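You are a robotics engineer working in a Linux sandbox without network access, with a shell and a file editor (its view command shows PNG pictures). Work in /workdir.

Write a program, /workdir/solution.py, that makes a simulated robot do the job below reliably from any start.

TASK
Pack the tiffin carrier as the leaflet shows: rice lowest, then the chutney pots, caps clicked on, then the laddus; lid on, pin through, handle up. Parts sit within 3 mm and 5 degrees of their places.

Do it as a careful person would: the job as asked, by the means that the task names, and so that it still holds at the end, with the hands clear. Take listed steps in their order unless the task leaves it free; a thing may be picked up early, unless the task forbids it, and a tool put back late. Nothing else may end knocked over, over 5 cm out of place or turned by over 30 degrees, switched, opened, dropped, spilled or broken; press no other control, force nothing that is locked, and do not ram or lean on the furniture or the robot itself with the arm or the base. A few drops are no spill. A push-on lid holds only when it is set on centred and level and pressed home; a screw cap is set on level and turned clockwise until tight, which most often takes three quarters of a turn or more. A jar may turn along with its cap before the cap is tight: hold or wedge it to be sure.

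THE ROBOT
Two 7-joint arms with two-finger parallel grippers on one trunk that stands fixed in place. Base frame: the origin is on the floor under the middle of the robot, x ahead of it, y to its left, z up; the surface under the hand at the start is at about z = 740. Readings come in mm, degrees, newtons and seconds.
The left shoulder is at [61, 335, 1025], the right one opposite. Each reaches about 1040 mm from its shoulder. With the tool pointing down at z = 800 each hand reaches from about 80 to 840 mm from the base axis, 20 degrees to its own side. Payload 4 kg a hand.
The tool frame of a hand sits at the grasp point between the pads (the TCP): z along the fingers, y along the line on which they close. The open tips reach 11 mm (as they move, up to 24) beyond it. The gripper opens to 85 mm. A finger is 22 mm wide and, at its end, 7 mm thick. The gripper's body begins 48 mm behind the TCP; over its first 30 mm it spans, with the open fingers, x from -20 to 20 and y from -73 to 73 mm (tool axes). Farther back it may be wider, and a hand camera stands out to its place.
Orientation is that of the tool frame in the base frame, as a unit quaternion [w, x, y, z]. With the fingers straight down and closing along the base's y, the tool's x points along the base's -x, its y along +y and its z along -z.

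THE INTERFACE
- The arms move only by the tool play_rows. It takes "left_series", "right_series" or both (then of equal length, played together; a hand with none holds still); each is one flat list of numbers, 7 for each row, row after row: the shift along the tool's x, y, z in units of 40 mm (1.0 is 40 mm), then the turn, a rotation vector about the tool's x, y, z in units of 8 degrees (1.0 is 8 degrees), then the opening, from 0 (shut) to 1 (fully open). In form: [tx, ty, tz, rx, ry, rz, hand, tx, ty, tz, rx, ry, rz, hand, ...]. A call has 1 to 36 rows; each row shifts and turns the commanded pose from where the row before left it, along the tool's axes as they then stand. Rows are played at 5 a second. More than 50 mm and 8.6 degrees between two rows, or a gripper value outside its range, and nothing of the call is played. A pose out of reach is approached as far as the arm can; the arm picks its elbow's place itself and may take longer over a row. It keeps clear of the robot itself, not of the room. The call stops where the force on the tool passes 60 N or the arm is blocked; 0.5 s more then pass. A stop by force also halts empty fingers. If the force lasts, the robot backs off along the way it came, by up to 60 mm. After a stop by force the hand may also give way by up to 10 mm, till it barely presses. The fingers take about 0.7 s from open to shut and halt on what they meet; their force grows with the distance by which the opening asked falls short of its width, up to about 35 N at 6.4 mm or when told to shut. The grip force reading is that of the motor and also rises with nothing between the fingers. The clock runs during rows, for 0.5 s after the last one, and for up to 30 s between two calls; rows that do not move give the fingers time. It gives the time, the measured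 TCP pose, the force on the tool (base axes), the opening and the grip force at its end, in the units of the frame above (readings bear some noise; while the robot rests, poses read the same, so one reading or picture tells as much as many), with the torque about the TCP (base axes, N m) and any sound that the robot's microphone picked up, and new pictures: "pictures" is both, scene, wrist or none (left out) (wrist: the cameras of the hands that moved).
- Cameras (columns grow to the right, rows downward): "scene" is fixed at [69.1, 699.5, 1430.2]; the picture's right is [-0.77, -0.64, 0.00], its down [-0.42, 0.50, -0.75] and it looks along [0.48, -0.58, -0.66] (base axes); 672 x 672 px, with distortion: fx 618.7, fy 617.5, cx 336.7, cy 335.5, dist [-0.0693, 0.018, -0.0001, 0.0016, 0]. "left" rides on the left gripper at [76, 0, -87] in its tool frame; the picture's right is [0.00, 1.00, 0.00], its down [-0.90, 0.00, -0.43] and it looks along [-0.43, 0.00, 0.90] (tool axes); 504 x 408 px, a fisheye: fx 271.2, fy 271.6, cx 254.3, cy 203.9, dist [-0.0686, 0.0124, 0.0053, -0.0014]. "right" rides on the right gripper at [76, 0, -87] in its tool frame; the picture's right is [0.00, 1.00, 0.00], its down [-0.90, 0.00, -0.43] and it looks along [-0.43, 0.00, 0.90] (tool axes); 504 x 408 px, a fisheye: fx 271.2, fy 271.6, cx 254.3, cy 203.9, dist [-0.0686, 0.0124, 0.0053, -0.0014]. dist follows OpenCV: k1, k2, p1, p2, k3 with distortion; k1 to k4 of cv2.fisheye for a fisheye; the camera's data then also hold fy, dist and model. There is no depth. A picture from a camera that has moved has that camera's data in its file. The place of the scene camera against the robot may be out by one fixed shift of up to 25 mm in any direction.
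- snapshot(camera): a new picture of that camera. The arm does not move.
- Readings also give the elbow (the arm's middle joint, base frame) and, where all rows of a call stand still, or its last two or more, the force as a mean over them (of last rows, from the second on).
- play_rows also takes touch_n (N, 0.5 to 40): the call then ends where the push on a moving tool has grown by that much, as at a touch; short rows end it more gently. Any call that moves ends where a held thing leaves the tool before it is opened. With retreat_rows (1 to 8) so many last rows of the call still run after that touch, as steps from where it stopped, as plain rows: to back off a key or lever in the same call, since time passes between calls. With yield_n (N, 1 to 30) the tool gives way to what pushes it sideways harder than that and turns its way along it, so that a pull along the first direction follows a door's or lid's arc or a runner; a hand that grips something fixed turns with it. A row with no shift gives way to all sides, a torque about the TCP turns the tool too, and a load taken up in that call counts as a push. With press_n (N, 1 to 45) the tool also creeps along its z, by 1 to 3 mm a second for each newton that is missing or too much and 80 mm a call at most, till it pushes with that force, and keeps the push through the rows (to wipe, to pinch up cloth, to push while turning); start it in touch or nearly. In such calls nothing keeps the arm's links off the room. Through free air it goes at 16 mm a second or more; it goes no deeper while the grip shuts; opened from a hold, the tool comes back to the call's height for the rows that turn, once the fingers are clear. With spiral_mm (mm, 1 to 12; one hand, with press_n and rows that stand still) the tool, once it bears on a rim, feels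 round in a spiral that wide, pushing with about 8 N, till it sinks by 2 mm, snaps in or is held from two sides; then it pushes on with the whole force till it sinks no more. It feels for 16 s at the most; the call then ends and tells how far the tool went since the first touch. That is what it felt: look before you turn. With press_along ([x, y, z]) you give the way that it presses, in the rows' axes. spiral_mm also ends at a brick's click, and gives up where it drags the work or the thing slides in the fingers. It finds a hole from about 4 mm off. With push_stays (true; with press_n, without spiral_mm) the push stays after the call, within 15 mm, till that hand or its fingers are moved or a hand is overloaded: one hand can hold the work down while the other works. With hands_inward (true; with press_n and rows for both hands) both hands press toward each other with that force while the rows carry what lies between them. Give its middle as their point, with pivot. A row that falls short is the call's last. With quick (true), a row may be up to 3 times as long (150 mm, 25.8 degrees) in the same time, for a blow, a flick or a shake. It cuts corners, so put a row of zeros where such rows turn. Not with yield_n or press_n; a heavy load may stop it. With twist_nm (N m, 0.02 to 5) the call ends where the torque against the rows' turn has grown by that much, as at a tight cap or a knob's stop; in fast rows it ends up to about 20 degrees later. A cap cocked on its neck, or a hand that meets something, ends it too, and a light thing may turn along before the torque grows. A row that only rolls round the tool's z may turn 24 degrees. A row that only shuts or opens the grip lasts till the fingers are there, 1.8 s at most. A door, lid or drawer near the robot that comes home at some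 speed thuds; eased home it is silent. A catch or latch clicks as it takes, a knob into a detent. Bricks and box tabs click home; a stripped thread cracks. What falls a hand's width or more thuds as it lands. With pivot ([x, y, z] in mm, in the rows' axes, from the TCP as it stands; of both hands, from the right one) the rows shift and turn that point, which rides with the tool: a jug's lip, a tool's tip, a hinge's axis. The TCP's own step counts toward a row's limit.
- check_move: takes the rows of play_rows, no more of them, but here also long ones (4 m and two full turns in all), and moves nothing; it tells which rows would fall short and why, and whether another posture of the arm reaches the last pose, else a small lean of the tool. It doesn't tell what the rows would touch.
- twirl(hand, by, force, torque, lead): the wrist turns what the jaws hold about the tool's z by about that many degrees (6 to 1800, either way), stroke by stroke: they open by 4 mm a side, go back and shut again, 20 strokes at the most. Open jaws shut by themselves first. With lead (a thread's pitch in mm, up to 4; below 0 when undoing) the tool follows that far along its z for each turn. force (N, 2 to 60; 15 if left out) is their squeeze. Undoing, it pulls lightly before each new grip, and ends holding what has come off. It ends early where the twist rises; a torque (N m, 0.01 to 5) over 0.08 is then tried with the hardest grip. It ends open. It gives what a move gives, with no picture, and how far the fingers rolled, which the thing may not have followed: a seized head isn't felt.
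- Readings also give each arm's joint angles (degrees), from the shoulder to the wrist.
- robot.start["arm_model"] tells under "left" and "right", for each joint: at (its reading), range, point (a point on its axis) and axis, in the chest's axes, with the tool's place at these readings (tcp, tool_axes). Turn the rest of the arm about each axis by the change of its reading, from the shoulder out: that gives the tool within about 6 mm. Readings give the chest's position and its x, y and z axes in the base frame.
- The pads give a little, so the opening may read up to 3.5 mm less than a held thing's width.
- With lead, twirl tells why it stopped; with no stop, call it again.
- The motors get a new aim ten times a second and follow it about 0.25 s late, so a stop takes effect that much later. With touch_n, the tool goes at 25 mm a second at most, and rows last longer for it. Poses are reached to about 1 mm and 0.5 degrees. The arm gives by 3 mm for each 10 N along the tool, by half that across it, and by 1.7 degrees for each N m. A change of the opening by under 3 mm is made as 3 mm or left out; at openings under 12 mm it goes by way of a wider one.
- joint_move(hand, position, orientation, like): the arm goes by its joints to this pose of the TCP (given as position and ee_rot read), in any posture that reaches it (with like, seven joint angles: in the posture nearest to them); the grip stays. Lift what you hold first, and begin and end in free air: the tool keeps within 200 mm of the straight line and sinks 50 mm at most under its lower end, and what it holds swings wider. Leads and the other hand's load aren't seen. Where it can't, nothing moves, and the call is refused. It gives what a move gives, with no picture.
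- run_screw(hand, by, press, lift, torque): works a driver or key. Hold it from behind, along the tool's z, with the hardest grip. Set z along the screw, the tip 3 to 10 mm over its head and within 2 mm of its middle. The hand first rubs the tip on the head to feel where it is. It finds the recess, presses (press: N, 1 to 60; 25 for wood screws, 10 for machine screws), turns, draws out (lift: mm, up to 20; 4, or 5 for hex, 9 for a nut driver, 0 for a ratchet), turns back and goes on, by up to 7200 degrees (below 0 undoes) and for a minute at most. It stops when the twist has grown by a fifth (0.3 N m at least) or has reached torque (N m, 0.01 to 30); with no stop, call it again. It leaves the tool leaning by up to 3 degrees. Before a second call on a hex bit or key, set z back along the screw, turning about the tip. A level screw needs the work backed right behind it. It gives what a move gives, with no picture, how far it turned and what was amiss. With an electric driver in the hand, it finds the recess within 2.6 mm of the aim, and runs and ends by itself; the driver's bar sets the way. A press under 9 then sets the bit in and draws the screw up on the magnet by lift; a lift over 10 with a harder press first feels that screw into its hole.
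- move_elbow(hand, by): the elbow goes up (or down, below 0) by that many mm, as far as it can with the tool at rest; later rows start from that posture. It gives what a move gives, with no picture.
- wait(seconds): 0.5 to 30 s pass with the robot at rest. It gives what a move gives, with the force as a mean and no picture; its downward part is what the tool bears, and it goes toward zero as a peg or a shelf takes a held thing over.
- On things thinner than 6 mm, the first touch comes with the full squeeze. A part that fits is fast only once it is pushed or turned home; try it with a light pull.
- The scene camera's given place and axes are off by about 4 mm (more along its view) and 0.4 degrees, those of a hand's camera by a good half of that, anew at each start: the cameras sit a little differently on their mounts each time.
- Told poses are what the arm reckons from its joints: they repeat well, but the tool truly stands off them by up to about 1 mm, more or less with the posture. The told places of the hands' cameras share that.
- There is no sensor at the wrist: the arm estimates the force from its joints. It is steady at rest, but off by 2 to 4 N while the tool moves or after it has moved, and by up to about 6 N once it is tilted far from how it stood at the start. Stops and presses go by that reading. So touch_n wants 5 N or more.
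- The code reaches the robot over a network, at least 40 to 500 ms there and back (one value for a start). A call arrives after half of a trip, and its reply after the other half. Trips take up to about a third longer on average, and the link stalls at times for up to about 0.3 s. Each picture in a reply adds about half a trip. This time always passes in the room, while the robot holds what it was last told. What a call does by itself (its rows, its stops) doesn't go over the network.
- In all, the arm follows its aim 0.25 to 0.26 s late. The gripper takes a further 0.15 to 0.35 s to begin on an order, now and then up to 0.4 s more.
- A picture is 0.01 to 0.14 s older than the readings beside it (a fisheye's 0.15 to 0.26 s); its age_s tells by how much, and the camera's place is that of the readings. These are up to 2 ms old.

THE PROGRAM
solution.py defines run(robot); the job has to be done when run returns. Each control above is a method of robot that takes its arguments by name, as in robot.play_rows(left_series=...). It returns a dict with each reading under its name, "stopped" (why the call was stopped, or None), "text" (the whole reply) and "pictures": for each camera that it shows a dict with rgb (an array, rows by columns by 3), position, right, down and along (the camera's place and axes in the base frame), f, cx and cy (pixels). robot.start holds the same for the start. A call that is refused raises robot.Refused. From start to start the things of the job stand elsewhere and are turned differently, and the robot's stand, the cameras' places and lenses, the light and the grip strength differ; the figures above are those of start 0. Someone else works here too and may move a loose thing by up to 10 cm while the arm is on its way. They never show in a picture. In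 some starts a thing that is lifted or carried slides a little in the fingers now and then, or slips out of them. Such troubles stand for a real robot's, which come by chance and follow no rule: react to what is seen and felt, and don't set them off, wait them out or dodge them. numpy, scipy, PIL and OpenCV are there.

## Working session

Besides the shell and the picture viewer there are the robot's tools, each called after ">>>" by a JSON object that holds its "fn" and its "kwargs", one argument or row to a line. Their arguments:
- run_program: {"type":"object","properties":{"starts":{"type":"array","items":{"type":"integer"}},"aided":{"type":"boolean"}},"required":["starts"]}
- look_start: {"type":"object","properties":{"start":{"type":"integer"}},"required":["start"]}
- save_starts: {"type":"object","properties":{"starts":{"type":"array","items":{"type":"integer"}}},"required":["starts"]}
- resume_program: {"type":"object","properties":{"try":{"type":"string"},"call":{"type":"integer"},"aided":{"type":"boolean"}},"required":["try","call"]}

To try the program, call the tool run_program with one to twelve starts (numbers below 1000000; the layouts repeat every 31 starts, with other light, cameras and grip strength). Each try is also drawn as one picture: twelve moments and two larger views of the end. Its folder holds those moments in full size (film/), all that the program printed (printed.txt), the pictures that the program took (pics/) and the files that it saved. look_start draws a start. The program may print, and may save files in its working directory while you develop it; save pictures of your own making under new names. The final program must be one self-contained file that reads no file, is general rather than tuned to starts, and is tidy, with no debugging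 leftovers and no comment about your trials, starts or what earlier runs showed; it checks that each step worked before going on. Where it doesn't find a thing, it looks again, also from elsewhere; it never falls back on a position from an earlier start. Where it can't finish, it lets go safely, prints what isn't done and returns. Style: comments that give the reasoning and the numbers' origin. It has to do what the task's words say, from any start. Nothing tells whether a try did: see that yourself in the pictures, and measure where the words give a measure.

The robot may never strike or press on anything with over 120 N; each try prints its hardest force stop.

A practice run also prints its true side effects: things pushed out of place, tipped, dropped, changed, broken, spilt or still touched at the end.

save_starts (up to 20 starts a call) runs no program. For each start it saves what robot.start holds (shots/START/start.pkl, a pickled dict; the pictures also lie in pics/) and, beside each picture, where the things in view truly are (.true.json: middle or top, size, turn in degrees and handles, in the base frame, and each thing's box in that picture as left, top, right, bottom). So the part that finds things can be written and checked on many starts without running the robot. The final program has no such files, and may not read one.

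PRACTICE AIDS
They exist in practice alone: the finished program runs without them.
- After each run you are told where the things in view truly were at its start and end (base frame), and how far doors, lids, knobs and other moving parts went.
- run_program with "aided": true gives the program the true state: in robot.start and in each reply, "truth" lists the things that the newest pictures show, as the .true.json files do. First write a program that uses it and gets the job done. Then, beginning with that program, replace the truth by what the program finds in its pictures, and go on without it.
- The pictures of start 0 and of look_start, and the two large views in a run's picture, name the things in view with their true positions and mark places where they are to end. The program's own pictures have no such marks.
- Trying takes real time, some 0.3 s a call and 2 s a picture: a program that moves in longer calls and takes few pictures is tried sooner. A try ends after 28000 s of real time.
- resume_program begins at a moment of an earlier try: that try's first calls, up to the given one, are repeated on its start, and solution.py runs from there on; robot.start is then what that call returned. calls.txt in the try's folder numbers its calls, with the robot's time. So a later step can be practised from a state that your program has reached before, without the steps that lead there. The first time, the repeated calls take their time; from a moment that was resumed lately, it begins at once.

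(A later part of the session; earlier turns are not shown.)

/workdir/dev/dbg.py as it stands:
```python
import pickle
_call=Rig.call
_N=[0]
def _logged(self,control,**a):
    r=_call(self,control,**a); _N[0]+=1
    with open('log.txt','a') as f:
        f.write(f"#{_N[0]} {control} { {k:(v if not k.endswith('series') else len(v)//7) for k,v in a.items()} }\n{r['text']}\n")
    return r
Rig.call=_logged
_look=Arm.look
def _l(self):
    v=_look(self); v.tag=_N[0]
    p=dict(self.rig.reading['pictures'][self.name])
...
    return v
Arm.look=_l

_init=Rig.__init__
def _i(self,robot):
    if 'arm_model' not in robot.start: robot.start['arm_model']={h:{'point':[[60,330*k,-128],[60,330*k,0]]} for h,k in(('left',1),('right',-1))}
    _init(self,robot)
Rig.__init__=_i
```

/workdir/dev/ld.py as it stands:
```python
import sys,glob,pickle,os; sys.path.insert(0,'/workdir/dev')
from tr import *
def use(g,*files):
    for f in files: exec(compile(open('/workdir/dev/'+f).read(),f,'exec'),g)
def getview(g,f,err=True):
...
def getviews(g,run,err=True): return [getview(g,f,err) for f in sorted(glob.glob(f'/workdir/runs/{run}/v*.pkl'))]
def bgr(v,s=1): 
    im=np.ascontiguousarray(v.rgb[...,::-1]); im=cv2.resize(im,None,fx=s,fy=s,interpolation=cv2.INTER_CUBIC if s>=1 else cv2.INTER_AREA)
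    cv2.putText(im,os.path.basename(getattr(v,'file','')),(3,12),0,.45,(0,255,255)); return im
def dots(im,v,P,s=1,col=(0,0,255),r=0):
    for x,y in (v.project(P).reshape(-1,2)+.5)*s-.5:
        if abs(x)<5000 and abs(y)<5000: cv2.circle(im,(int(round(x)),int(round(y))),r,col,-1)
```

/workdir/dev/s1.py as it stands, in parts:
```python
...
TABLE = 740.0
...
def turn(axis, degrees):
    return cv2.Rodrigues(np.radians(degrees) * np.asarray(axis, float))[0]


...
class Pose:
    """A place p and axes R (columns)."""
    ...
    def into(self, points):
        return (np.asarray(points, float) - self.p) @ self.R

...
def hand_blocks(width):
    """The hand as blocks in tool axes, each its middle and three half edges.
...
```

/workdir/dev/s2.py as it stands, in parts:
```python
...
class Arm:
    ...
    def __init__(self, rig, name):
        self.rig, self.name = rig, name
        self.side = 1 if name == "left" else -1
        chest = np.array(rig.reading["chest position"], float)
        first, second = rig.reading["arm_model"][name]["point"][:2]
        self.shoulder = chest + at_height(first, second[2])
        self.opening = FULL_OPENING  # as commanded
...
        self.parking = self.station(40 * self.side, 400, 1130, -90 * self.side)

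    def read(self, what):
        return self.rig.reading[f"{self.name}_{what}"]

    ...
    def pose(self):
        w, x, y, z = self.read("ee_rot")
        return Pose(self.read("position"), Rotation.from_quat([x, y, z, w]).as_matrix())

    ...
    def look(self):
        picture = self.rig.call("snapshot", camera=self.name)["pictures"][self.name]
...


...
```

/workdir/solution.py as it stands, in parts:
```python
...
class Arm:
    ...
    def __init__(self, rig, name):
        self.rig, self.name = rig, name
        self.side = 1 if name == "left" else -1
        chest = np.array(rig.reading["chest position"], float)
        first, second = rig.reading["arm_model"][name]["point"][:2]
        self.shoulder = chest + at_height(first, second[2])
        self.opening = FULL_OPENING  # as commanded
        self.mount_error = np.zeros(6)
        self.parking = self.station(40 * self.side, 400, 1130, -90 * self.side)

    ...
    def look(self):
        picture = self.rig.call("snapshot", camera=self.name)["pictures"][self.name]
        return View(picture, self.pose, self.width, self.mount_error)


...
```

```bash
cd /workdir; cat > dev/s3.py <<'E'
# ----------------------------------------------------------------- cameras

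# Colours as log(R/G) and log(B/G), less those of the table's green; measured on the things.
COLOURS = dict(table=(0, 0), grey=(0.29, 0.11), blue=(-0.4, 0.6), green=(-0.13, -0.6), rice=(0.4, -0.63),
               orange=(0.8, -1.2), red=(1.2, -0.2), wood=(0.68, -0.3))


class View:
    """A picture from a hand's fisheye camera, with the tool's pose and opening."""

    def __init__(self, picture, tool, width, mount, mount_error):
        self.rgb, self.tool, self.width = np.asarray(picture["rgb"]), tool, width
        u, _, vt = np.linalg.svd(np.array([picture[k] for k in ("right", "down", "along")], float).T)
        # The camera's place is counted from the tool's, so that what is seen fits the arm's readings.
        self.told = Pose(tool.out(mount), u @ vt)
        self.focal = np.array([picture["f"], picture["fy"]], float)
        self.centre = np.array([picture["cx"], picture["cy"]], float)
        self.k = np.array(picture["dist"], float)
        self.correct(mount_error)

    def correct(self, error):
        """Puts the camera off its told pose by a shift and a turn in its own axes."""
        self.camera = self.told @ Pose(error[:3], turn(error[3:], 1))

    def lens(self, t2):
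        k = self.k
        return 1 + t2 * (k[0] + t2 * (k[1] + t2 * (k[2] + t2 * k[3])))

    def project(self, points):
        q = self.camera.into(points)
        r = np.hypot(q[..., 0], q[..., 1]) + 1e-9
        t = np.minimum(np.arctan2(r, q[..., 2]), 1.5)
        return q[..., :2] * (t * self.lens(t * t) / r)[..., None] * self.focal + self.centre

    def hit(self, pixels, z):
        """Where the pixels' rays meet the level z."""
        d = (np.asarray(pixels, float) - self.centre) / self.focal
        t = bent = np.linalg.norm(d, axis=-1) + 1e-12
        for _ in range(8):
            t = bent / self.lens(t * t)
        rays = np.concatenate([d * (np.sin(t) / bent)[..., None], np.cos(t)[..., None]], -1) @ self.camera.R.T
        return self.camera.p + rays * ((z - self.camera.p[2]) / np.minimum(rays[..., 2], -1e-3))[..., None]

    def blank(self, mask, points):
        """Clears the mask where the convex body with these corners is seen."""
        cv2.fillConvexPoly(mask, cv2.convexHull(np.int32(np.round(self.project(points)))), 0)

    @cached_property
    def shown(self):
        """1 where the picture shows the room, 0 on the hand and outside the lens's circle."""
        rows, columns = self.rgb.shape[:2]
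        v, u = np.mgrid[:rows, :columns]
        mask = np.float32(np.hypot(u - columns / 2, v - rows / 2) < 0.545 * columns)
        mask[int(0.86 * rows):] = 0  # the palm
        mask[:2] = mask[:, :2] = mask[:, -2:] = 0
        corners = np.array(list(product((-1, 1), repeat=3)))
        for block in hand_blocks(round(self.width)):
            points = block[0] + corners @ block[1:]
            if points[:, 2].max() > -47:
                self.blank(mask, self.tool.out(points))
        return cv2.erode(mask, np.ones((3, 3)))

    @cached_property
    def tones(self):
        """Per pixel log(R/G), log(B/G) and log(G), less those of the table's green.

        Taking the table as the zero removes the light's and the camera's cast.
        """
        logs = np.log(cv2.GaussianBlur(self.rgb.astype(np.float32), (0, 0), 0.6) + 6)
        tones = np.dstack([logs[..., 0] - logs[..., 1], logs[..., 2] - logs[..., 1], logs[..., 1]])
        sample = tones[(self.shown > 0) & (tones[..., 2] > 3.3)][::5]
        zero = np.array([-0.33, -0.19, 4.3])  # the table under white light
        for radius in (0.2, 0.12, 0.08, 0.08):
            near = sample[np.hypot(*(sample[:, :2] - zero[:2]).T) < radius]
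            if len(near) > 200:
                zero = np.median(near, 0)
        return (tones - zero).astype(np.float32)

    @cached_property
    def shares(self):
        """For each colour, how surely (0 to 1) each pixel has it rather than another."""
        odds = {name: np.exp(-np.minimum(self.off(name) ** 2, 2) / 0.04) for name in COLOURS}
        total = sum(odds.values())
        return {name: value / total for name, value in odds.items()}

    def off(self, colour):
        u, v = COLOURS[colour]
        return np.hypot(self.tones[..., 0] - u, self.tones[..., 1] - v)

    def sample(self, image, points):
        return values(image, self.project(points))


def values(image, pixels):
    """The image's values at an array of pixels; 0 outside."""
    shape = pixels.shape[:-1]
    found = cv2.remap(image, np.float32(pixels).reshape(-1, shape[-1], 2), None, cv2.INTER_LINEAR)
    return found.reshape(shape + image.shape[2:])


def level_grid(low, high, step, z):
    """Points of a level rectangle, indexed [x, y]."""
    xs, ys = (np.arange(low[i], high[i] + step / 2, step) for i in (0, 1))
    return np.stack(np.broadcast_arrays(xs[:, None], ys[None, :], z), -1)


def vertex(before, at, after):
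    """Where the parabola through three samples peaks, from the middle one."""
    return np.clip(0.5 * (before - after) / np.minimum(before - 2 * at + after, -1e-9), -1, 1)


def calibrate(views):
    """Finds how a hand's camera sits off its told pose, and corrects the views.

    The table's mottling must lie at the same place from every side, so
    patches of it are matched between the views. Returns None if too few match.
    """
    step, half, reach = 1.25, 16, 9
    middle = np.mean([v.tool.p for v in views], 0)
    grid = level_grid(middle - 300, middle + 300, step, TABLE)
    maps = []
    for v in views:
        tones = v.sample(v.tones, grid)
        plain = (np.hypot(tones[..., 0], tones[..., 1]) < 0.17) & (v.sample(v.shown, grid) > 0.99)
        grain = cv2.GaussianBlur(tones[..., 2], (0, 0), 0.9) - cv2.GaussianBlur(tones[..., 2], (0, 0), 4)
        maps.append((grain, cv2.blur(np.float32(plain), (2 * half + 9,) * 2) > 0.99))
    pairs, wide = [], half + reach
    for a, b in combinations(range(len(views)), 2):
        spots, shifted = [], []
        for i, j in product(range(wide, len(grid) - wide - 1, half), repeat=2):
            if not (maps[a][1][i, j] and maps[b][1][i, j]):
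                continue
            fit = cv2.matchTemplate(maps[b][0][i - wide:i + wide + 1, j - wide:j + wide + 1],
                                    maps[a][0][i - half:i + half + 1, j - half:j + half + 1], cv2.TM_CCOEFF_NORMED)
            k, m = np.unravel_index(fit.argmax(), fit.shape)
            if fit[k, m] > 0.45 and 0 < k < 2 * reach and 0 < m < 2 * reach:
                shift = np.array([k + vertex(*fit[k - 1:k + 2, m]), m + vertex(*fit[k, m - 1:m + 2]), reach]) - reach
                spots.append(grid[i, j])
                shifted.append(grid[i, j] + step * shift)
        if len(spots) >= 8:
            pairs.append([(views[n], views[n].project(p)) for n, p in ((a, spots), (b, shifted))])
    if len(pairs) < 3:
        return None

    def misfit(x):
        for v in views:
            v.correct(x[:6])
        gaps = []
        for pair in pairs:
            # The arm's own errors make the table seem to slope a little: x[6:], in mm per m.
            ends = [v.hit(px, TABLE + (v.hit(px, TABLE) - middle)[:, :2] @ x[6:] / 1000) for v, px in pair]
            height = pair[0][0].camera.p[2] - TABLE
            gaps.append((ends[0] - ends[1])[:, :2].ravel() * (height - x[2]) / height * min(1, 5 / len(ends[0]) ** 0.5))
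        # The mounts are out by some 2 mm and 0.25 degrees; that settles what the table leaves open.
        return np.concatenate([*gaps, x[:3] / 2, x[3:6] / 0.25, x[6:] / 1.5])

    fit = least_squares(misfit, np.zeros(8), loss="soft_l1", f_scale=0.4, bounds=(-8, 8))
    misfit(fit.x)
    return fit.x[:6]


E
python - <<'E'
s=open('dev/s3.py').read()
s=s.replace('''            height = pair[0][0].camera.p[2] - TABLE
            gaps.append((ends[0] - ends[1])[:, :2].ravel() * (height - x[2]) / height * min(1, 5 / len(ends[0]) ** 0.5))
''','''            # Gaps count in proportion to the cameras' height, or a lower camera would always fit better.
            height = np.mean([v.camera.p[2] for v, _ in pair]) - TABLE
            gaps.append((ends[0] - ends[1])[:, :2].ravel() * 350 / height * min(1, 5 / len(ends[0]) ** 0.5))
''')
open('dev/s3.py','w').write(s)
s=open('dev/s2.py').read()
s=s.replace('''        self.mount_error = np.zeros(6)
''','''        self.mount, self.mount_error = None, np.zeros(6)
''').replace('''        return View(picture, self.pose, self.width, self.mount_error)''','''        if self.mount is None:
            self.mount = self.pose.into(picture["position"])
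        return View(picture, self.pose, self.width, self.mount, self.mount_error)''')
open('dev/s2.py','w').write(s)
s=open('dev/dbg.py').read().replace("err=self.mount_error,","err=self.mount_error,mount=self.mount,"); open('dev/dbg.py','w').write(s)
s=open('dev/ld.py').read().replace("d['w'],d['err'] if err else None)","d['w'],d.get('mount',np.array([75.7,0,-87])),d['err'] if err else np.zeros(6))"); open('dev/ld.py','w').write(s)
E
cat > dev/cal.py <<'E'
import sys,time; sys.path.insert(0,'dev')
from ld import *
use(globals(),'s1.py','s3.py')
np.set_printoptions(precision=2,suppress=True,linewidth=170)
out={}
for r in (2,10,13,17,22,11):
    V=getviews(globals(),f'020_start{r}')
    for h in ('left','right'):
        W=[v for v in V if v.hand==h]; t=time.time()
        e=calibrate(W); out[r,h]=e; t=time.time()-t
        print(r,h,e,round(t,1),'| no low',calibrate(W[:-2]),'| last5',calibrate(W[-5:]))
pickle.dump(out,open('dev/cal020.pkl','wb'))
E
python dev/cal.py
```

```text
2 left [ 1.59  1.26 -2.62 -0.18  0.1  -0.21] 1.3 | no low [ 2.08  1.44 -2.66 -0.17  0.05 -0.23] | last5 [ 1.63  0.94 -2.39 -0.25  0.06 -0.07]
2 right [ 0.86 -0.74 -0.56  0.2   0.03  0.02] 3.2 | no low [ 1.43  0.82 -0.32  0.38 -0.01  0.03] | last5 [ 0.66 -1.19 -0.58  0.1   0.03  0.09]
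10 left [ 0.99  1.01 -2.74 -0.25  0.22 -0.19] 0.5 | no low [-0.88  0.18 -1.65 -0.33  0.36 -0.17] | last5 None
10 right [-0.65  1.84 -0.95  0.16 -0.15 -0.05] 1.4 | no low [-0.58  1.65 -0.86  0.13 -0.16 -0.05] | last5 [-1.36  2.03 -1.42  0.15 -0.07 -0.24]
13 left [ 0.28 -0.72 -0.5  -0.09  0.21 -0.17] 1.3 | no low [ 0.61 -0.18 -0.49 -0.02  0.18 -0.18] | last5 [ 0.37 -0.89 -0.36 -0.11  0.17 -0.07]
13 right [-2.14 -0.02 -1.05 -0.2   0.04  0.02] 3.3 | no low [-1.73  0.57 -1.15 -0.14  0.01  0.02] | last5 [-2.6   0.18 -0.46 -0.14  0.1   0.1 ]
17 left [ 0.56 -0.5   0.3   0.29  0.23 -0.3 ] 1.3 | no low [ 1.16  0.51  0.4   0.42  0.17 -0.3 ] | last5 [ 0.32 -0.59  0.31  0.3   0.28 -0.34]
17 right [ 1.13 -1.48 -4.14 -0.21  0.22 -0.19] 3.3 | no low [ 1.62 -0.98 -4.12 -0.15  0.18 -0.19] | last5 [ 0.72 -1.19 -4.11 -0.19  0.28 -0.26]
22 left [-1.14  0.46 -0.69 -0.24 -0.   -0.06] 1.6 | no low [-0.94  0.97 -0.69 -0.19 -0.02 -0.07] | last5 [-0.9   0.39  0.02 -0.24 -0.08  0.06]
22 right [ 0.42 -1.92  1.82 -0.18 -0.28  0.12] 2.7 | no low [ 0.7  -2.21  1.73 -0.21 -0.3   0.11] | last5 [ 0.03 -1.55  2.05 -0.09 -0.21  0.14]
11 left [ 2.03  0.32  2.82 -0.03 -0.03 -0.12] 1.5 | no low [ 2.6   0.71  2.87  0.02 -0.09 -0.14] | last5 [ 1.92  0.51  3.08 -0.   -0.03 -0.12]
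11 right [ 2.66 -1.39 -0.94 -0.42  0.24 -0.19] 2.9 | no low [ 3.25  0.83 -0.84 -0.15  0.18 -0.19] | last5 [ 2.57 -1.73 -1.09 -0.48  0.25 -0.1 ]
```

```bash
cd /workdir && ls dev && cat dev/s1.py && cat dev/s2.py
```

```text
base.py
cal.py
cal020.pkl
col.py
dbg.py
e1.py
e10.py
e11.py
e12.py
e13.py
e14.py
e2.py
e3.py
e4.py
e5.py
e6.py
e7.py
e7lib.py
e8.py
e9.py
gr.py
ld.py
m1.py
mk.sh
mk2.sh
plan1.py
plan2.py
rect.py
s1.py
s1_old.py
s2.py
s2_old.py
s3.py
s3_old.py
show.py
t1.py
tr.py
"""Packs the tiffin carrier in the leaflet's order.

Lengths are in mm, angles in degrees. "Frame axes" have their origin on the
table under the middle of the carrier's frame, x through the two uprights and
y towards the side on which the handle lies folded.
"""
from functools import cached_property, lru_cache
from itertools import combinations, product

import cv2
import numpy as np
from scipy.optimize import least_squares
from scipy.spatial.transform import Rotation

TABLE = 740.0
X, Y, Z = np.eye(3)


class Trouble(Exception):
    """A step could not be done."""


# ---------------------------------------------------------------- geometry

def unit(v):
    v = np.asarray(v, float)
    return v / (np.linalg.norm(v, axis=-1, keepdims=True) + 1e-12)


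def turn(axis, degrees):
    return cv2.Rodrigues(np.radians(degrees) * np.asarray(axis, float))[0]


def turn_vector(matrix):
    return np.degrees(Rotation.from_matrix(matrix).as_rotvec())


def angle_between(a, b):
    return float(np.degrees(np.arccos(np.clip(np.dot(a, b), -1, 1))))


def heading(v):
    return float(np.degrees(np.arctan2(v[1], v[0])))


def polar(radius, degrees, z=0.0):
    a = np.radians(degrees)
    return np.stack(np.broadcast_arrays(radius * np.cos(a), radius * np.sin(a), z), -1).astype(float)


def wrap(degrees):
    return (degrees + 180.0) % 360.0 - 180.0


def flat(v):
    return np.asarray(v, float) * (1, 1, 0)


def apart(a, b):
    """Distance as seen from above."""
    return float(np.hypot(a[0] - b[0], a[1] - b[1]))


def at_height(p, z):
    return np.array([p[0], p[1], z], float)


class Pose:
    """A place p and axes R (columns)."""

    def __init__(self, p, R=np.eye(3)):
        self.p, self.R = np.array(p, float), np.array(R, float)

    @property
    def yaw(self):
        return heading(self.R[:, 0])

    def out(self, local):
        return np.asarray(local, float) @ self.R.T + self.p

    def into(self, points):
        return (np.asarray(points, float) - self.p) @ self.R

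    def __matmul__(self, other):
        return Pose(self.out(other.p), self.R @ other.R)

    def inverse(self):
        return Pose(-self.p @ self.R, self.R.T)

    def moved(self, shift):
        return Pose(self.p + shift, self.R)

    def lifted_to(self, z):
        return Pose(at_height(self.p, z), self.R)


def standing(p, yaw=0.0):
    return Pose(p, turn(Z, yaw))


DOWN = np.diag([-1.0, 1.0, -1.0])  # the tool pointing down, its camera on the -x side


def pointing_down(yaw, lean=0.0):
    """Tool axes with the camera on the side opposite to `yaw`.

    A positive lean tips the fingers about their closing line towards `yaw`,
    so the pads stay upright and the wrist goes over to the camera's side.
    """
    return turn(Z, yaw) @ turn(Y, -lean) @ DOWN


def yaw_and_tilt(R):
    """Splits tool axes into turn(Z, yaw) @ turn(tilt) @ DOWN, with a level tilt vector."""
    tilt = unit((R[1, 2], -R[0, 2], 0)) * angle_between(R[:, 2], -Z)
    yaw = heading(-(turn(tilt, -1) @ R)[:, 0])
    return yaw, turn(Z, -yaw) @ tilt


# ------------------------------------------------------------ hand's shape

def tip_reach(width):
    """How far the finger tips stand beyond the TCP: 11 mm open, 24 mm shut.

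    Each finger swings on a 57 mm link, which is upright at an opening of 10 mm.
    """
    return -32.6 + np.sqrt(57.15 ** 2 - (width / 2 - 5.1) ** 2)


def tips_at(point, R, width):
    """The tool's pose that has the middle of the finger tips at the point."""
    return Pose(point - R[:, 2] * tip_reach(width), R)


@lru_cache(None)
def hand_blocks(width):
    """The hand as blocks in tool axes, each its middle and three half edges.

    The sizes were measured in pictures of one hand taken by the other.
    """
    w, tip = width / 2, tip_reach(width)
    boxes = [((0, w + 3.5, tip - 18.75), (11, 3.5, 18.75)),  # pad
             ((0, w + 9.5, tip - 21), (8, 2.5, 17)),         # its backing
             ((0, 0, -62), (19, 32, 14)),                    # palm
             ((0, 0, -86), (19, 42, 14)),
             ((-44, 0, -103), (12, 17, 19)),                 # block opposite the camera
             ((83, 0, -99), (18, 16, 17)),                   # camera
             ((56, 0, -153), (20, 46, 13))]                  # housing above it
    blocks = [np.vstack([middle, np.diag(half)]) for middle, half in boxes]
    joint, knuckle = np.array([0, w + 7.6, tip - 43.7]), np.array([0, w + 26, tip - 51])
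    crank = np.array([0, np.interp(width, (0, 17, 47, 85), (52.5, 56, 61, 64.5)),
                      np.interp(width, (0, 17, 47, 85), (-61, -65, -74, -86))])
    for a, b, half in (((0, 12.7, -80), joint, 19.5), (joint, knuckle, 13.5), (knuckle, crank, 13.5)):
        along = unit(b - a)  # the finger's links are 13 mm thick
        blocks.append(np.array([(a + b) / 2, half * X, (b - a) / 2 + 4 * along, 6.5 * np.cross(X, along)]))
    return blocks + [b * (1, -1, 1) for b in blocks if b[0, 1] > 0]


@lru_cache(None)
def hand_balls(width):
    """The hand as rows of x, y, z and a radius: its blocks' surfaces, and the wrist."""
    balls = [(0, 0, -z, 39) for z in range(135, 290, 25)]
    for block in hand_blocks(width):
        steps = [np.linspace(-1, 1, 2 + int(np.linalg.norm(half) / 6)) for half in block[1:]]
        balls += [(*(block[0] + np.dot(s, block[1:])), 0) for s in product(*steps) if np.abs(s).max() == 1]
    return np.array(balls)


def placed(pose, balls):
    return np.column_stack([pose.out(balls[:, :3]), balls[:, 3]])


def clearance(balls, posts):
    """The least gap between balls and upright posts (rows of x, y, top and a radius)."""
    low, high = balls[:, :2].min(0) - 150, balls[:, :2].max(0) + 150
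    posts = posts[np.all((posts[:, :2] > low) & (posts[:, :2] < high), 1)]
    balls = balls[balls[:, 2] - balls[:, 3] < posts[:, 2].max(initial=0) + 50]
    side = np.hypot(balls[:, :1] - posts[:, 0], balls[:, 1:2] - posts[:, 1]) - posts[:, 3]
    over = balls[:, 2:3] - posts[:, 2]
    gaps = np.hypot(np.maximum(side, 0), np.maximum(over, 0)) + np.minimum(np.maximum(side, over), 0)
    return float((gaps - balls[:, 3:]).min(initial=50))


# -------------------------------------------------------------------- arms

UPPER_ARM, FOREARM, WRIST_TO_TCP = 420.8, 314.3, 309.2  # from the arm model's joint points
ROW_MM, ROW_DEGREES, FULL_OPENING = 40.0, 8.0, 85.0     # units of play_rows


class Arm:
    """One arm, moved along straight legs with its elbow up."""

    def __init__(self, rig, name):
        self.rig, self.name = rig, name
        self.side = 1 if name == "left" else -1
        chest = np.array(rig.reading["chest position"], float)
        first, second = rig.reading["arm_model"][name]["point"][:2]
        self.shoulder = chest + at_height(first, second[2])
        self.opening = FULL_OPENING  # as commanded
        self.mount, self.mount_error = None, np.zeros(6)
        self.parking = self.station(40 * self.side, 400, 1130, -90 * self.side)

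    def read(self, what):
        return self.rig.reading[f"{self.name}_{what}"]

    @property
    def pose(self):
        w, x, y, z = self.read("ee_rot")
        return Pose(self.read("position"), Rotation.from_quat([x, y, z, w]).as_matrix())

    @property
    def width(self):
        return float(self.read("grip_width"))

    def station(self, bearing, far, z, roll=0.0, lean=0.0):
        """A pose as seen from the shoulder; at a roll of 0 the camera is on the far side."""
        return Pose(at_height(self.shoulder + polar(far, bearing), z), pointing_down(bearing + 180 + roll, lean))

    def posture(self, pose):
        """The elbow-up posture for a pose."""
        to_wrist = pose.p - WRIST_TO_TCP * pose.R[:, 2] - self.shoulder
        far = np.linalg.norm(to_wrist)
        d = min(max(far, 150), UPPER_ARM + FOREARM - 1)
        pitch = np.arccos(to_wrist[2] / far) - np.arccos((UPPER_ARM ** 2 + d * d - FOREARM ** 2) / (2 * UPPER_ARM * d))
        upper = unit(flat(to_wrist)) * np.sin(pitch) + Z * np.cos(pitch)
        fore = unit(to_wrist * d / far - UPPER_ARM * upper)
        return dict(far=far, bearing=heading(to_wrist), pitch=np.degrees(pitch), fore=fore,
                    elbow=angle_between(upper, fore), wrist=angle_between(fore, pose.R[:, 2]),
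                    roll=-heading(fore @ pose.R))

    def reach(self, pose):
        """Margin, roughly in degrees, to a straight elbow and to the end of joint 6."""
        q = self.posture(pose)
        return min((722 - q["far"]) / 2, 110 - q["wrist"])

    def ease(self, pose):
        """Margin to all limits of the arm; a pose can be used from 0 up."""
        q = self.posture(pose)
        return min(self.reach(pose), (q["far"] - 300) / 2, q["wrist"] - 18,
                   156 - abs(q["roll"]), 100 - abs(q["bearing"]))

    def drawn_in(self, pose):
        """The pose, drawn towards the shoulder as far as the arm's reach asks."""
        inward = unit(flat(self.shoulder - pose.p))
        for _ in range(12):
            margin = self.reach(pose)
            if margin > -0.2:
                break
            pose = pose.moved(inward * (0.5 - 2.2 * margin))
        return pose

    def balls(self, pose, width):
        """Hand, wrist joint and forearm at a pose, for `clearance`."""
        wrist = pose.p - WRIST_TO_TCP * pose.R[:, 2]
        forearm = wrist - np.outer((0, 50, 100, 150), self.posture(pose)["fore"])
        return np.vstack([placed(pose, hand_balls(round(width))), np.column_stack([forearm, np.full(4, 55)])])

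    def wound(self, pose):
        """The pose's yaw and tilt, the yaw counted so that joint 7 needn't cross its stop.

        The stop lies where the camera points back along the forearm.
        """
        q, (yaw, tilt) = self.posture(pose), yaw_and_tilt(pose.R)
        near = q["bearing"] + 180 - q["roll"]
        return np.array([near + wrap(yaw - near), *tilt])

    def legs(self, stops, step):
        """Poses through the stops, one for a row, with a gentle start and end of each leg.

        The tilt turns along with the yaw, which keeps a load level.
        """
        poses = []
        for a, b in zip(stops, stops[1:]):
            first, change = self.wound(a), self.wound(b) - self.wound(a)
            if abs(wrap(change[0])) < 10:
                change[0] = wrap(change[0])
            count = int(np.ceil(max(np.linalg.norm(b.p - a.p) / step, np.linalg.norm(change) / 7.5, 1e-6)))
            for share in np.cumsum([0.5] + [1.0] * (count - 1) + [0.5]) / count:
                yaw, *tilt = first + share * change
                poses.append(Pose(a.p + share * (b.p - a.p), turn(Z, yaw) @ turn(tilt, 1) @ DOWN))
        return poses

    def route(self, start, goal, cruise):
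        """Up to the cruising height, across and down, all within the arm's reach."""
        high = [self.drawn_in(p.lifted_to(max(cruise, p.p[2]))) for p in (start, goal)]
        stops = [start, start.lifted_to(high[0].p[2]), goal.lifted_to(high[1].p[2]), goal]
        stops = [b for a, b in zip([None] + stops, stops) if a is None or b is goal or np.any(a.p != b.p)]
        return [self.drawn_in(p) for p in self.legs(stops, 38)[:-1]] + [goal]

    def play(self, poses, opening=None, still=0, **options):
        """Plays the poses, one a row. Returns whether that ended at a touch.

        Rows are counted from the measured pose, which takes out the arm's sag.
        """
        if opening is not None:
            self.opening = float(np.clip(opening, 0, FULL_OPENING))
        poses = list(poses)
        poses += [poses[-1] if poses else self.pose] * still
        while poses:
            here, series = self.pose, []
            while poses and len(series) < 36 * 7:
                step = here.inverse() @ poses[0]
                row = np.concatenate([step.p / ROW_MM, turn_vector(step.R) / ROW_DEGREES])
                length = max(np.linalg.norm(row[:3]) / 1.2, np.linalg.norm(row[3:]) / 1.05)
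                if length > 1:  # more than a row may take
                    row /= np.ceil(length)
                    here = here @ Pose(row[:3] * ROW_MM, turn(row[3:], ROW_DEGREES))
                else:
                    here = poses.pop(0)
                series += [*map(float, row), self.opening / FULL_OPENING]
            reply = self.rig.call("play_rows", **{f"{self.name}_series": series}, **options)
            if reply["stopped"] and "touch_n" in options and "as was asked" in reply["stopped"]:
                return True
            if reply["stopped"] or "out of reach" in reply["text"]:
                raise Trouble(f"the {self.name} arm was stopped: {reply['stopped'] or 'out of reach'}")
        return False

    def move(self, *stops, step=40.0, **options):
        return self.play(self.legs([self.pose, *stops], step), **options)

    def travel(self, goal, cruise, **options):
        """Ends with two still rows, as a picture is up to 0.26 s older than its readings."""
        self.play(self.route(self.pose, goal, cruise), still=2, **options)

    def grip(self, opening):
        self.play([], opening, still=3)
        return self.width

    def unwind(self):
        """Rises from any posture and goes by the joints into the elbow-up one."""
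        here = self.pose
        near = at_height(self.shoulder + 380 * unit(flat(here.p - self.shoulder)), 1130)
        self.move(here.lifted_to(max(here.p[2], 1060)), Pose(near, here.R))
        q = self.posture(self.parking)
        like = [-self.side * q["bearing"], q["pitch"], 0, q["elbow"], 0, q["wrist"], self.side * q["roll"]]
        x, y, z, w = Rotation.from_matrix(self.parking.R).as_quat()
        self.rig.call("joint_move", hand=self.name, position=[float(v) for v in self.parking.p],
                      orientation=[float(v) for v in (w, x, y, z)], like=[float(v) for v in like])

    def look(self):
        picture = self.rig.call("snapshot", camera=self.name)["pictures"][self.name]
        if self.mount is None:
            self.mount = self.pose.into(picture["position"])
        return View(picture, self.pose, self.width, self.mount, self.mount_error)


class Rig:
    """The robot and its latest readings."""

    def __init__(self, robot):
        self.robot, self.reading = robot, dict(robot.start)
        self.left, self.right = Arm(self, "left"), Arm(self, "right")
        self.arms = (self.right, self.left)

    def call(self, control, **arguments):
        try:
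            reply = getattr(self.robot, control)(**arguments)
        except self.robot.Refused as refusal:
            raise Trouble(f"{control} was refused: {refusal}") from None
        self.reading.update(reply)
        return reply
```

```bash
cd /workdir && cat dev/s3.py && cat dev/ld.py dev/tr.py dev/dbg.py dev/e14.py dev/mk2.sh && nproc && free -g
```

```text
# ----------------------------------------------------------------- cameras

# Colours as log(R/G) and log(B/G), less those of the table's green; measured on the things.
COLOURS = dict(table=(0, 0), grey=(0.29, 0.11), blue=(-0.4, 0.6), green=(-0.13, -0.6), rice=(0.4, -0.63),
               orange=(0.8, -1.2), red=(1.2, -0.2), wood=(0.68, -0.3))


class View:
    """A picture from a hand's fisheye camera, with the tool's pose and opening."""

    def __init__(self, picture, tool, width, mount, mount_error):
        self.rgb, self.tool, self.width = np.asarray(picture["rgb"]), tool, width
        u, _, vt = np.linalg.svd(np.array([picture[k] for k in ("right", "down", "along")], float).T)
        # The camera's place is counted from the tool's, so that what is seen fits the arm's readings.
        self.told = Pose(tool.out(mount), u @ vt)
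        self.focal = np.array([picture["f"], picture["fy"]], float)
        self.centre = np.array([picture["cx"], picture["cy"]], float)
        self.k = np.array(picture["dist"], float)
        self.correct(mount_error)

    def correct(self, error):
        """Puts the camera off its told pose by a shift and a turn in its own axes."""
        self.camera = self.told @ Pose(error[:3], turn(error[3:], 1))

    def lens(self, t2):
        k = self.k
        return 1 + t2 * (k[0] + t2 * (k[1] + t2 * (k[2] + t2 * k[3])))

    def project(self, points):
        q = self.camera.into(points)
        r = np.hypot(q[..., 0], q[..., 1]) + 1e-9
        t = np.minimum(np.arctan2(r, q[..., 2]), 1.5)
        return q[..., :2] * (t * self.lens(t * t) / r)[..., None] * self.focal + self.centre

    def hit(self, pixels, z):
        """Where the pixels' rays meet the level z."""
        d = (np.asarray(pixels, float) - self.centre) / self.focal
        t = bent = np.linalg.norm(d, axis=-1) + 1e-12
        for _ in range(8):
            t = bent / self.lens(t * t)
        rays = np.concatenate([d * (np.sin(t) / bent)[..., None], np.cos(t)[..., None]], -1) @ self.camera.R.T
        return self.camera.p + rays * ((z - self.camera.p[2]) / np.minimum(rays[..., 2], -1e-3))[..., None]

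    def blank(self, mask, points):
        """Clears the mask where the convex body with these corners is seen."""
        cv2.fillConvexPoly(mask, cv2.convexHull(np.int32(np.round(self.project(points)))), 0)

    @cached_property
    def shown(self):
        """1 where the picture shows the room, 0 on the hand and outside the lens's circle."""
        rows, columns = self.rgb.shape[:2]
        v, u = np.mgrid[:rows, :columns]
        mask = np.float32(np.hypot(u - columns / 2, v - rows / 2) < 0.545 * columns)
        mask[int(0.86 * rows):] = 0  # the palm
        mask[:2] = mask[:, :2] = mask[:, -2:] = 0
        corners = np.array(list(product((-1, 1), repeat=3)))
        for block in hand_blocks(round(self.width)):
            points = block[0] + corners @ block[1:]
            if points[:, 2].max() > -47:
                self.blank(mask, self.tool.out(points))
        return cv2.erode(mask, np.ones((3, 3)))

    @cached_property
    def tones(self):
        """Per pixel log(R/G), log(B/G) and log(G), less those of the table's green.

        Taking the table as the zero removes the light's and the camera's cast.
        """
        logs = np.log(cv2.GaussianBlur(self.rgb.astype(np.float32), (0, 0), 0.6) + 6)
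        tones = np.dstack([logs[..., 0] - logs[..., 1], logs[..., 2] - logs[..., 1], logs[..., 1]])
        sample = tones[(self.shown > 0) & (tones[..., 2] > 3.3)][::5]
        zero = np.array([-0.33, -0.19, 4.3])  # the table under white light
        for radius in (0.2, 0.12, 0.08, 0.08):
            near = sample[np.hypot(*(sample[:, :2] - zero[:2]).T) < radius]
            if len(near) > 200:
                zero = np.median(near, 0)
        return (tones - zero).astype(np.float32)

    @cached_property
    def shares(self):
        """For each colour, how surely (0 to 1) each pixel has it rather than another."""
        odds = {name: np.exp(-np.minimum(self.off(name) ** 2, 2) / 0.04) for name in COLOURS}
        total = sum(odds.values())
        return {name: value / total for name, value in odds.items()}

    def off(self, colour):
        u, v = COLOURS[colour]
        return np.hypot(self.tones[..., 0] - u, self.tones[..., 1] - v)

    def sample(self, image, points):
        return values(image, self.project(points))


def values(image, pixels):
    """The image's values at an array of pixels; 0 outside."""
    shape = pixels.shape[:-1]
    found = cv2.remap(image, np.float32(pixels).reshape(-1, shape[-1], 2), None, cv2.INTER_LINEAR)
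    return found.reshape(shape + image.shape[2:])


def level_grid(low, high, step, z):
    """Points of a level rectangle, indexed [x, y]."""
    xs, ys = (np.arange(low[i], high[i] + step / 2, step) for i in (0, 1))
    return np.stack(np.broadcast_arrays(xs[:, None], ys[None, :], z), -1)


def vertex(before, at, after):
    """Where the parabola through three samples peaks, from the middle one."""
    return np.clip(0.5 * (before - after) / np.minimum(before - 2 * at + after, -1e-9), -1, 1)


def calibrate(views):
    """Finds how a hand's camera sits off its told pose, and corrects the views.

    The table's mottling must lie at the same place from every side, so
    patches of it are matched between the views. Returns None if too few match.
    """
    step, half, reach = 1.25, 16, 9
    middle = np.mean([v.tool.p for v in views], 0)
    grid = level_grid(middle - 300, middle + 300, step, TABLE)
    maps = []
    for v in views:
        tones = v.sample(v.tones, grid)
        plain = (np.hypot(tones[..., 0], tones[..., 1]) < 0.17) & (v.sample(v.shown, grid) > 0.99)
        grain = cv2.GaussianBlur(tones[..., 2], (0, 0), 0.9) - cv2.GaussianBlur(tones[..., 2], (0, 0), 4)
        maps.append((grain, cv2.blur(np.float32(plain), (2 * half + 9,) * 2) > 0.99))
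    pairs, wide = [], half + reach
    for a, b in combinations(range(len(views)), 2):
        spots, shifted = [], []
        for i, j in product(range(wide, len(grid) - wide - 1, half), repeat=2):
            if not (maps[a][1][i, j] and maps[b][1][i, j]):
                continue
            fit = cv2.matchTemplate(maps[b][0][i - wide:i + wide + 1, j - wide:j + wide + 1],
                                    maps[a][0][i - half:i + half + 1, j - half:j + half + 1], cv2.TM_CCOEFF_NORMED)
            k, m = np.unravel_index(fit.argmax(), fit.shape)
            if fit[k, m] > 0.45 and 0 < k < 2 * reach and 0 < m < 2 * reach:
                shift = np.array([k + vertex(*fit[k - 1:k + 2, m]), m + vertex(*fit[k, m - 1:m + 2]), reach]) - reach
                spots.append(grid[i, j])
                shifted.append(grid[i, j] + step * shift)
        if len(spots) >= 8:
            pairs.append([(views[n], views[n].project(p)) for n, p in ((a, spots), (b, shifted))])
    if len(pairs) < 3:
        return None

    def misfit(x):
        for v in views:
            v.correct(x[:6])
        gaps = []
        for pair in pairs:
            # The arm's own errors make the table seem to slope a little: x[6:], in mm per m.
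            ends = [v.hit(px, TABLE + (v.hit(px, TABLE) - middle)[:, :2] @ x[6:] / 1000) for v, px in pair]
            # Gaps count in proportion to the cameras' height, or a lower camera would always fit better.
            height = np.mean([v.camera.p[2] for v, _ in pair]) - TABLE
            gaps.append((ends[0] - ends[1])[:, :2].ravel() * 350 / height * min(1, 5 / len(ends[0]) ** 0.5))
        # The mounts are out by some 2 mm and 0.25 degrees; that settles what the table leaves open.
        return np.concatenate([*gaps, x[:3] / 2, x[3:6] / 0.25, x[6:] / 1.5])

    fit = least_squares(misfit, np.zeros(8), loss="soft_l1", f_scale=0.4, bounds=(-8, 8))
    misfit(fit.x)
    return fit.x[:6]


import sys,glob,pickle,os; sys.path.insert(0,'/workdir/dev')
from tr import *
def use(g,*files):
    for f in files: exec(compile(open('/workdir/dev/'+f).read(),f,'exec'),g)
def getview(g,f,err=True):
    d=pickle.load(open(f,'rb')); v=g['View'](d['pic'],g['Pose'](d['p'],d['R']),d['w'],d.get('mount',np.array([75.7,0,-87])),d['err'] if err else np.zeros(6)); v.hand=d['hand']; v.truth=d.get('truth'); v.file=f; return v
def getviews(g,run,err=True): return [getview(g,f,err) for f in sorted(glob.glob(f'/workdir/runs/{run}/v*.pkl'))]
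def bgr(v,s=1): 
    im=np.ascontiguousarray(v.rgb[...,::-1]); im=cv2.resize(im,None,fx=s,fy=s,interpolation=cv2.INTER_CUBIC if s>=1 else cv2.INTER_AREA)
    cv2.putText(im,os.path.basename(getattr(v,'file','')),(3,12),0,.45,(0,255,255)); return im
def dots(im,v,P,s=1,col=(0,0,255),r=0):
    for x,y in (v.project(P).reshape(-1,2)+.5)*s-.5:
        if abs(x)<5000 and abs(y)<5000: cv2.circle(im,(int(round(x)),int(round(y))),r,col,-1)
import json,pickle,glob
def truth(i):
    out=[]
    for c in ('scene','right','left'):
        for t in json.load(open(f'/workdir/shots/{i}/pics/000_{c}.true.json'))['things']:
            if not any(o['name']==t['name'] and o['centre']==t['centre'] for o in out): out.append(t)
    return out
def start(i): return pickle.load(open(f'/workdir/shots/{i}/start.pkl','rb'))
import numpy as np
def tri(cs,uvs):
    A=0;b=0
    for c,u in zip(cs,uvs):
        d=c.rays(u); M=np.eye(3)-np.outer(d,d); A=A+M; b=b+M@c.pos
    return np.linalg.solve(A,b)
def load(f): return pickle.load(open(f,'rb'))
import cv2
def plane(c,o,eu,ev,ur,vr,s=6,grid=10,gam=0.8):
    U,V=np.meshgrid(ur[0]+np.arange(int((ur[1]-ur[0])*s))/s,vr[1]-np.arange(int((vr[1]-vr[0])*s))/s)
    m=c.project(np.array(o,float)+U[...,None]*np.array(eu,float)+V[...,None]*np.array(ev,float)).astype(np.float32)
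    im=cv2.remap(c.rgb,m[...,0],m[...,1],cv2.INTER_CUBIC); im=np.ascontiguousarray((255*(im/255.)**gam).astype(np.uint8)[...,::-1])
    us=[u for u in range(-1000,1100,grid) if ur[0]<=u<ur[1]]; vs=[v for v in range(-1000,1100,grid) if vr[0]<v<=vr[1]]
    for u in us:
        for v in vs: cv2.circle(im,(int((u-ur[0])*s),int((vr[1]-v)*s)),1,(0,255,255),-1)
        cv2.putText(im,str(u),(int((u-ur[0])*s)-8,10),0,.35,(0,255,255))
    for v in vs: cv2.putText(im,str(v),(0,int((vr[1]-v)*s)+3),0,.35,(0,255,255))
    return im
def tile(ims,cols,out='/workdir/v/a.png'):
    rows=[ims[i:i+cols] for i in range(0,len(ims),cols)]
    W=np.zeros((sum(max(i.shape[0] for i in r) for r in rows),max(sum(i.shape[1] for i in r) for r in rows),3),np.uint8); y=0
    for r in rows:
        x=0
        for i in r: W[y:y+i.shape[0],x:x+i.shape[1]]=i; x+=i.shape[1]
        y+=max(i.shape[0] for i in r)
    cv2.imwrite(out,W)
import pickle
_call=Rig.call
_N=[0]
def _logged(self,control,**a):
    r=_call(self,control,**a); _N[0]+=1
    with open('log.txt','a') as f:
        f.write(f"#{_N[0]} {control} { {k:(v if not k.endswith('series') else len(v)//7) for k,v in a.items()} }\n{r['text']}\n")
    return r
Rig.call=_logged
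_look=Arm.look
def _l(self):
    v=_look(self); v.tag=_N[0]
    p=dict(self.rig.reading['pictures'][self.name])
    pickle.dump(dict(pic=p,p=v.tool.p,R=v.tool.R,w=v.width,err=self.mount_error,mount=self.mount,hand=self.name,truth=self.rig.reading.get('truth')),open(f'v{_N[0]:03d}.pkl','wb'))
    return v
Arm.look=_l

_init=Rig.__init__
def _i(self,robot):
    if 'arm_model' not in robot.start: robot.start['arm_model']={h:{'point':[[60,330*k,-128],[60,330*k,0]]} for h,k in(('left',1),('right',-1))}
    _init(self,robot)
Rig.__init__=_i
def run(robot):
    rig=Rig(robot); T=robot.start['truth']
    for a in rig.arms: a.unwind()
    for a,bs in ((rig.left,(15,-25)),(rig.right,(-65,-25,15))):
        k=0
        for b in bs:
            for r in (380,560)[::(1,-1)[k%2]]:
                a.travel(a.station(b,r,1040,0,-20),1040); a.look()
            k+=1
        b=-10 if a.side>0 else -10
        for roll in (100,-100): a.travel(a.station(b,500,1040,roll,0),1040); a.look()
        T=rig.reading['truth']+T
        fr=[t['centre'] for t in T if t['name']=='tiffin frame'][0]
        c=max((a.station(b,520,880) for b in (range(-40,30,5) if a.side<0 else range(-25,25,5))),key=lambda p:min(apart(p.p,fr),300)-abs(heading(p.p-a.shoulder)+10))
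        b=heading(c.p-a.shoulder)
        for roll in (-90,90): a.travel(a.station(b,520,850,roll,0),1000); a.look()
        a.travel(a.parking,1040)
#!/bin/bash
cd /workdir/dev; cat "$@" > /workdir/solution.py
2
               total        used        free      shared  buff/cache   available
Mem:               3           0           3           0           0           3
Swap:              0           0           0
```

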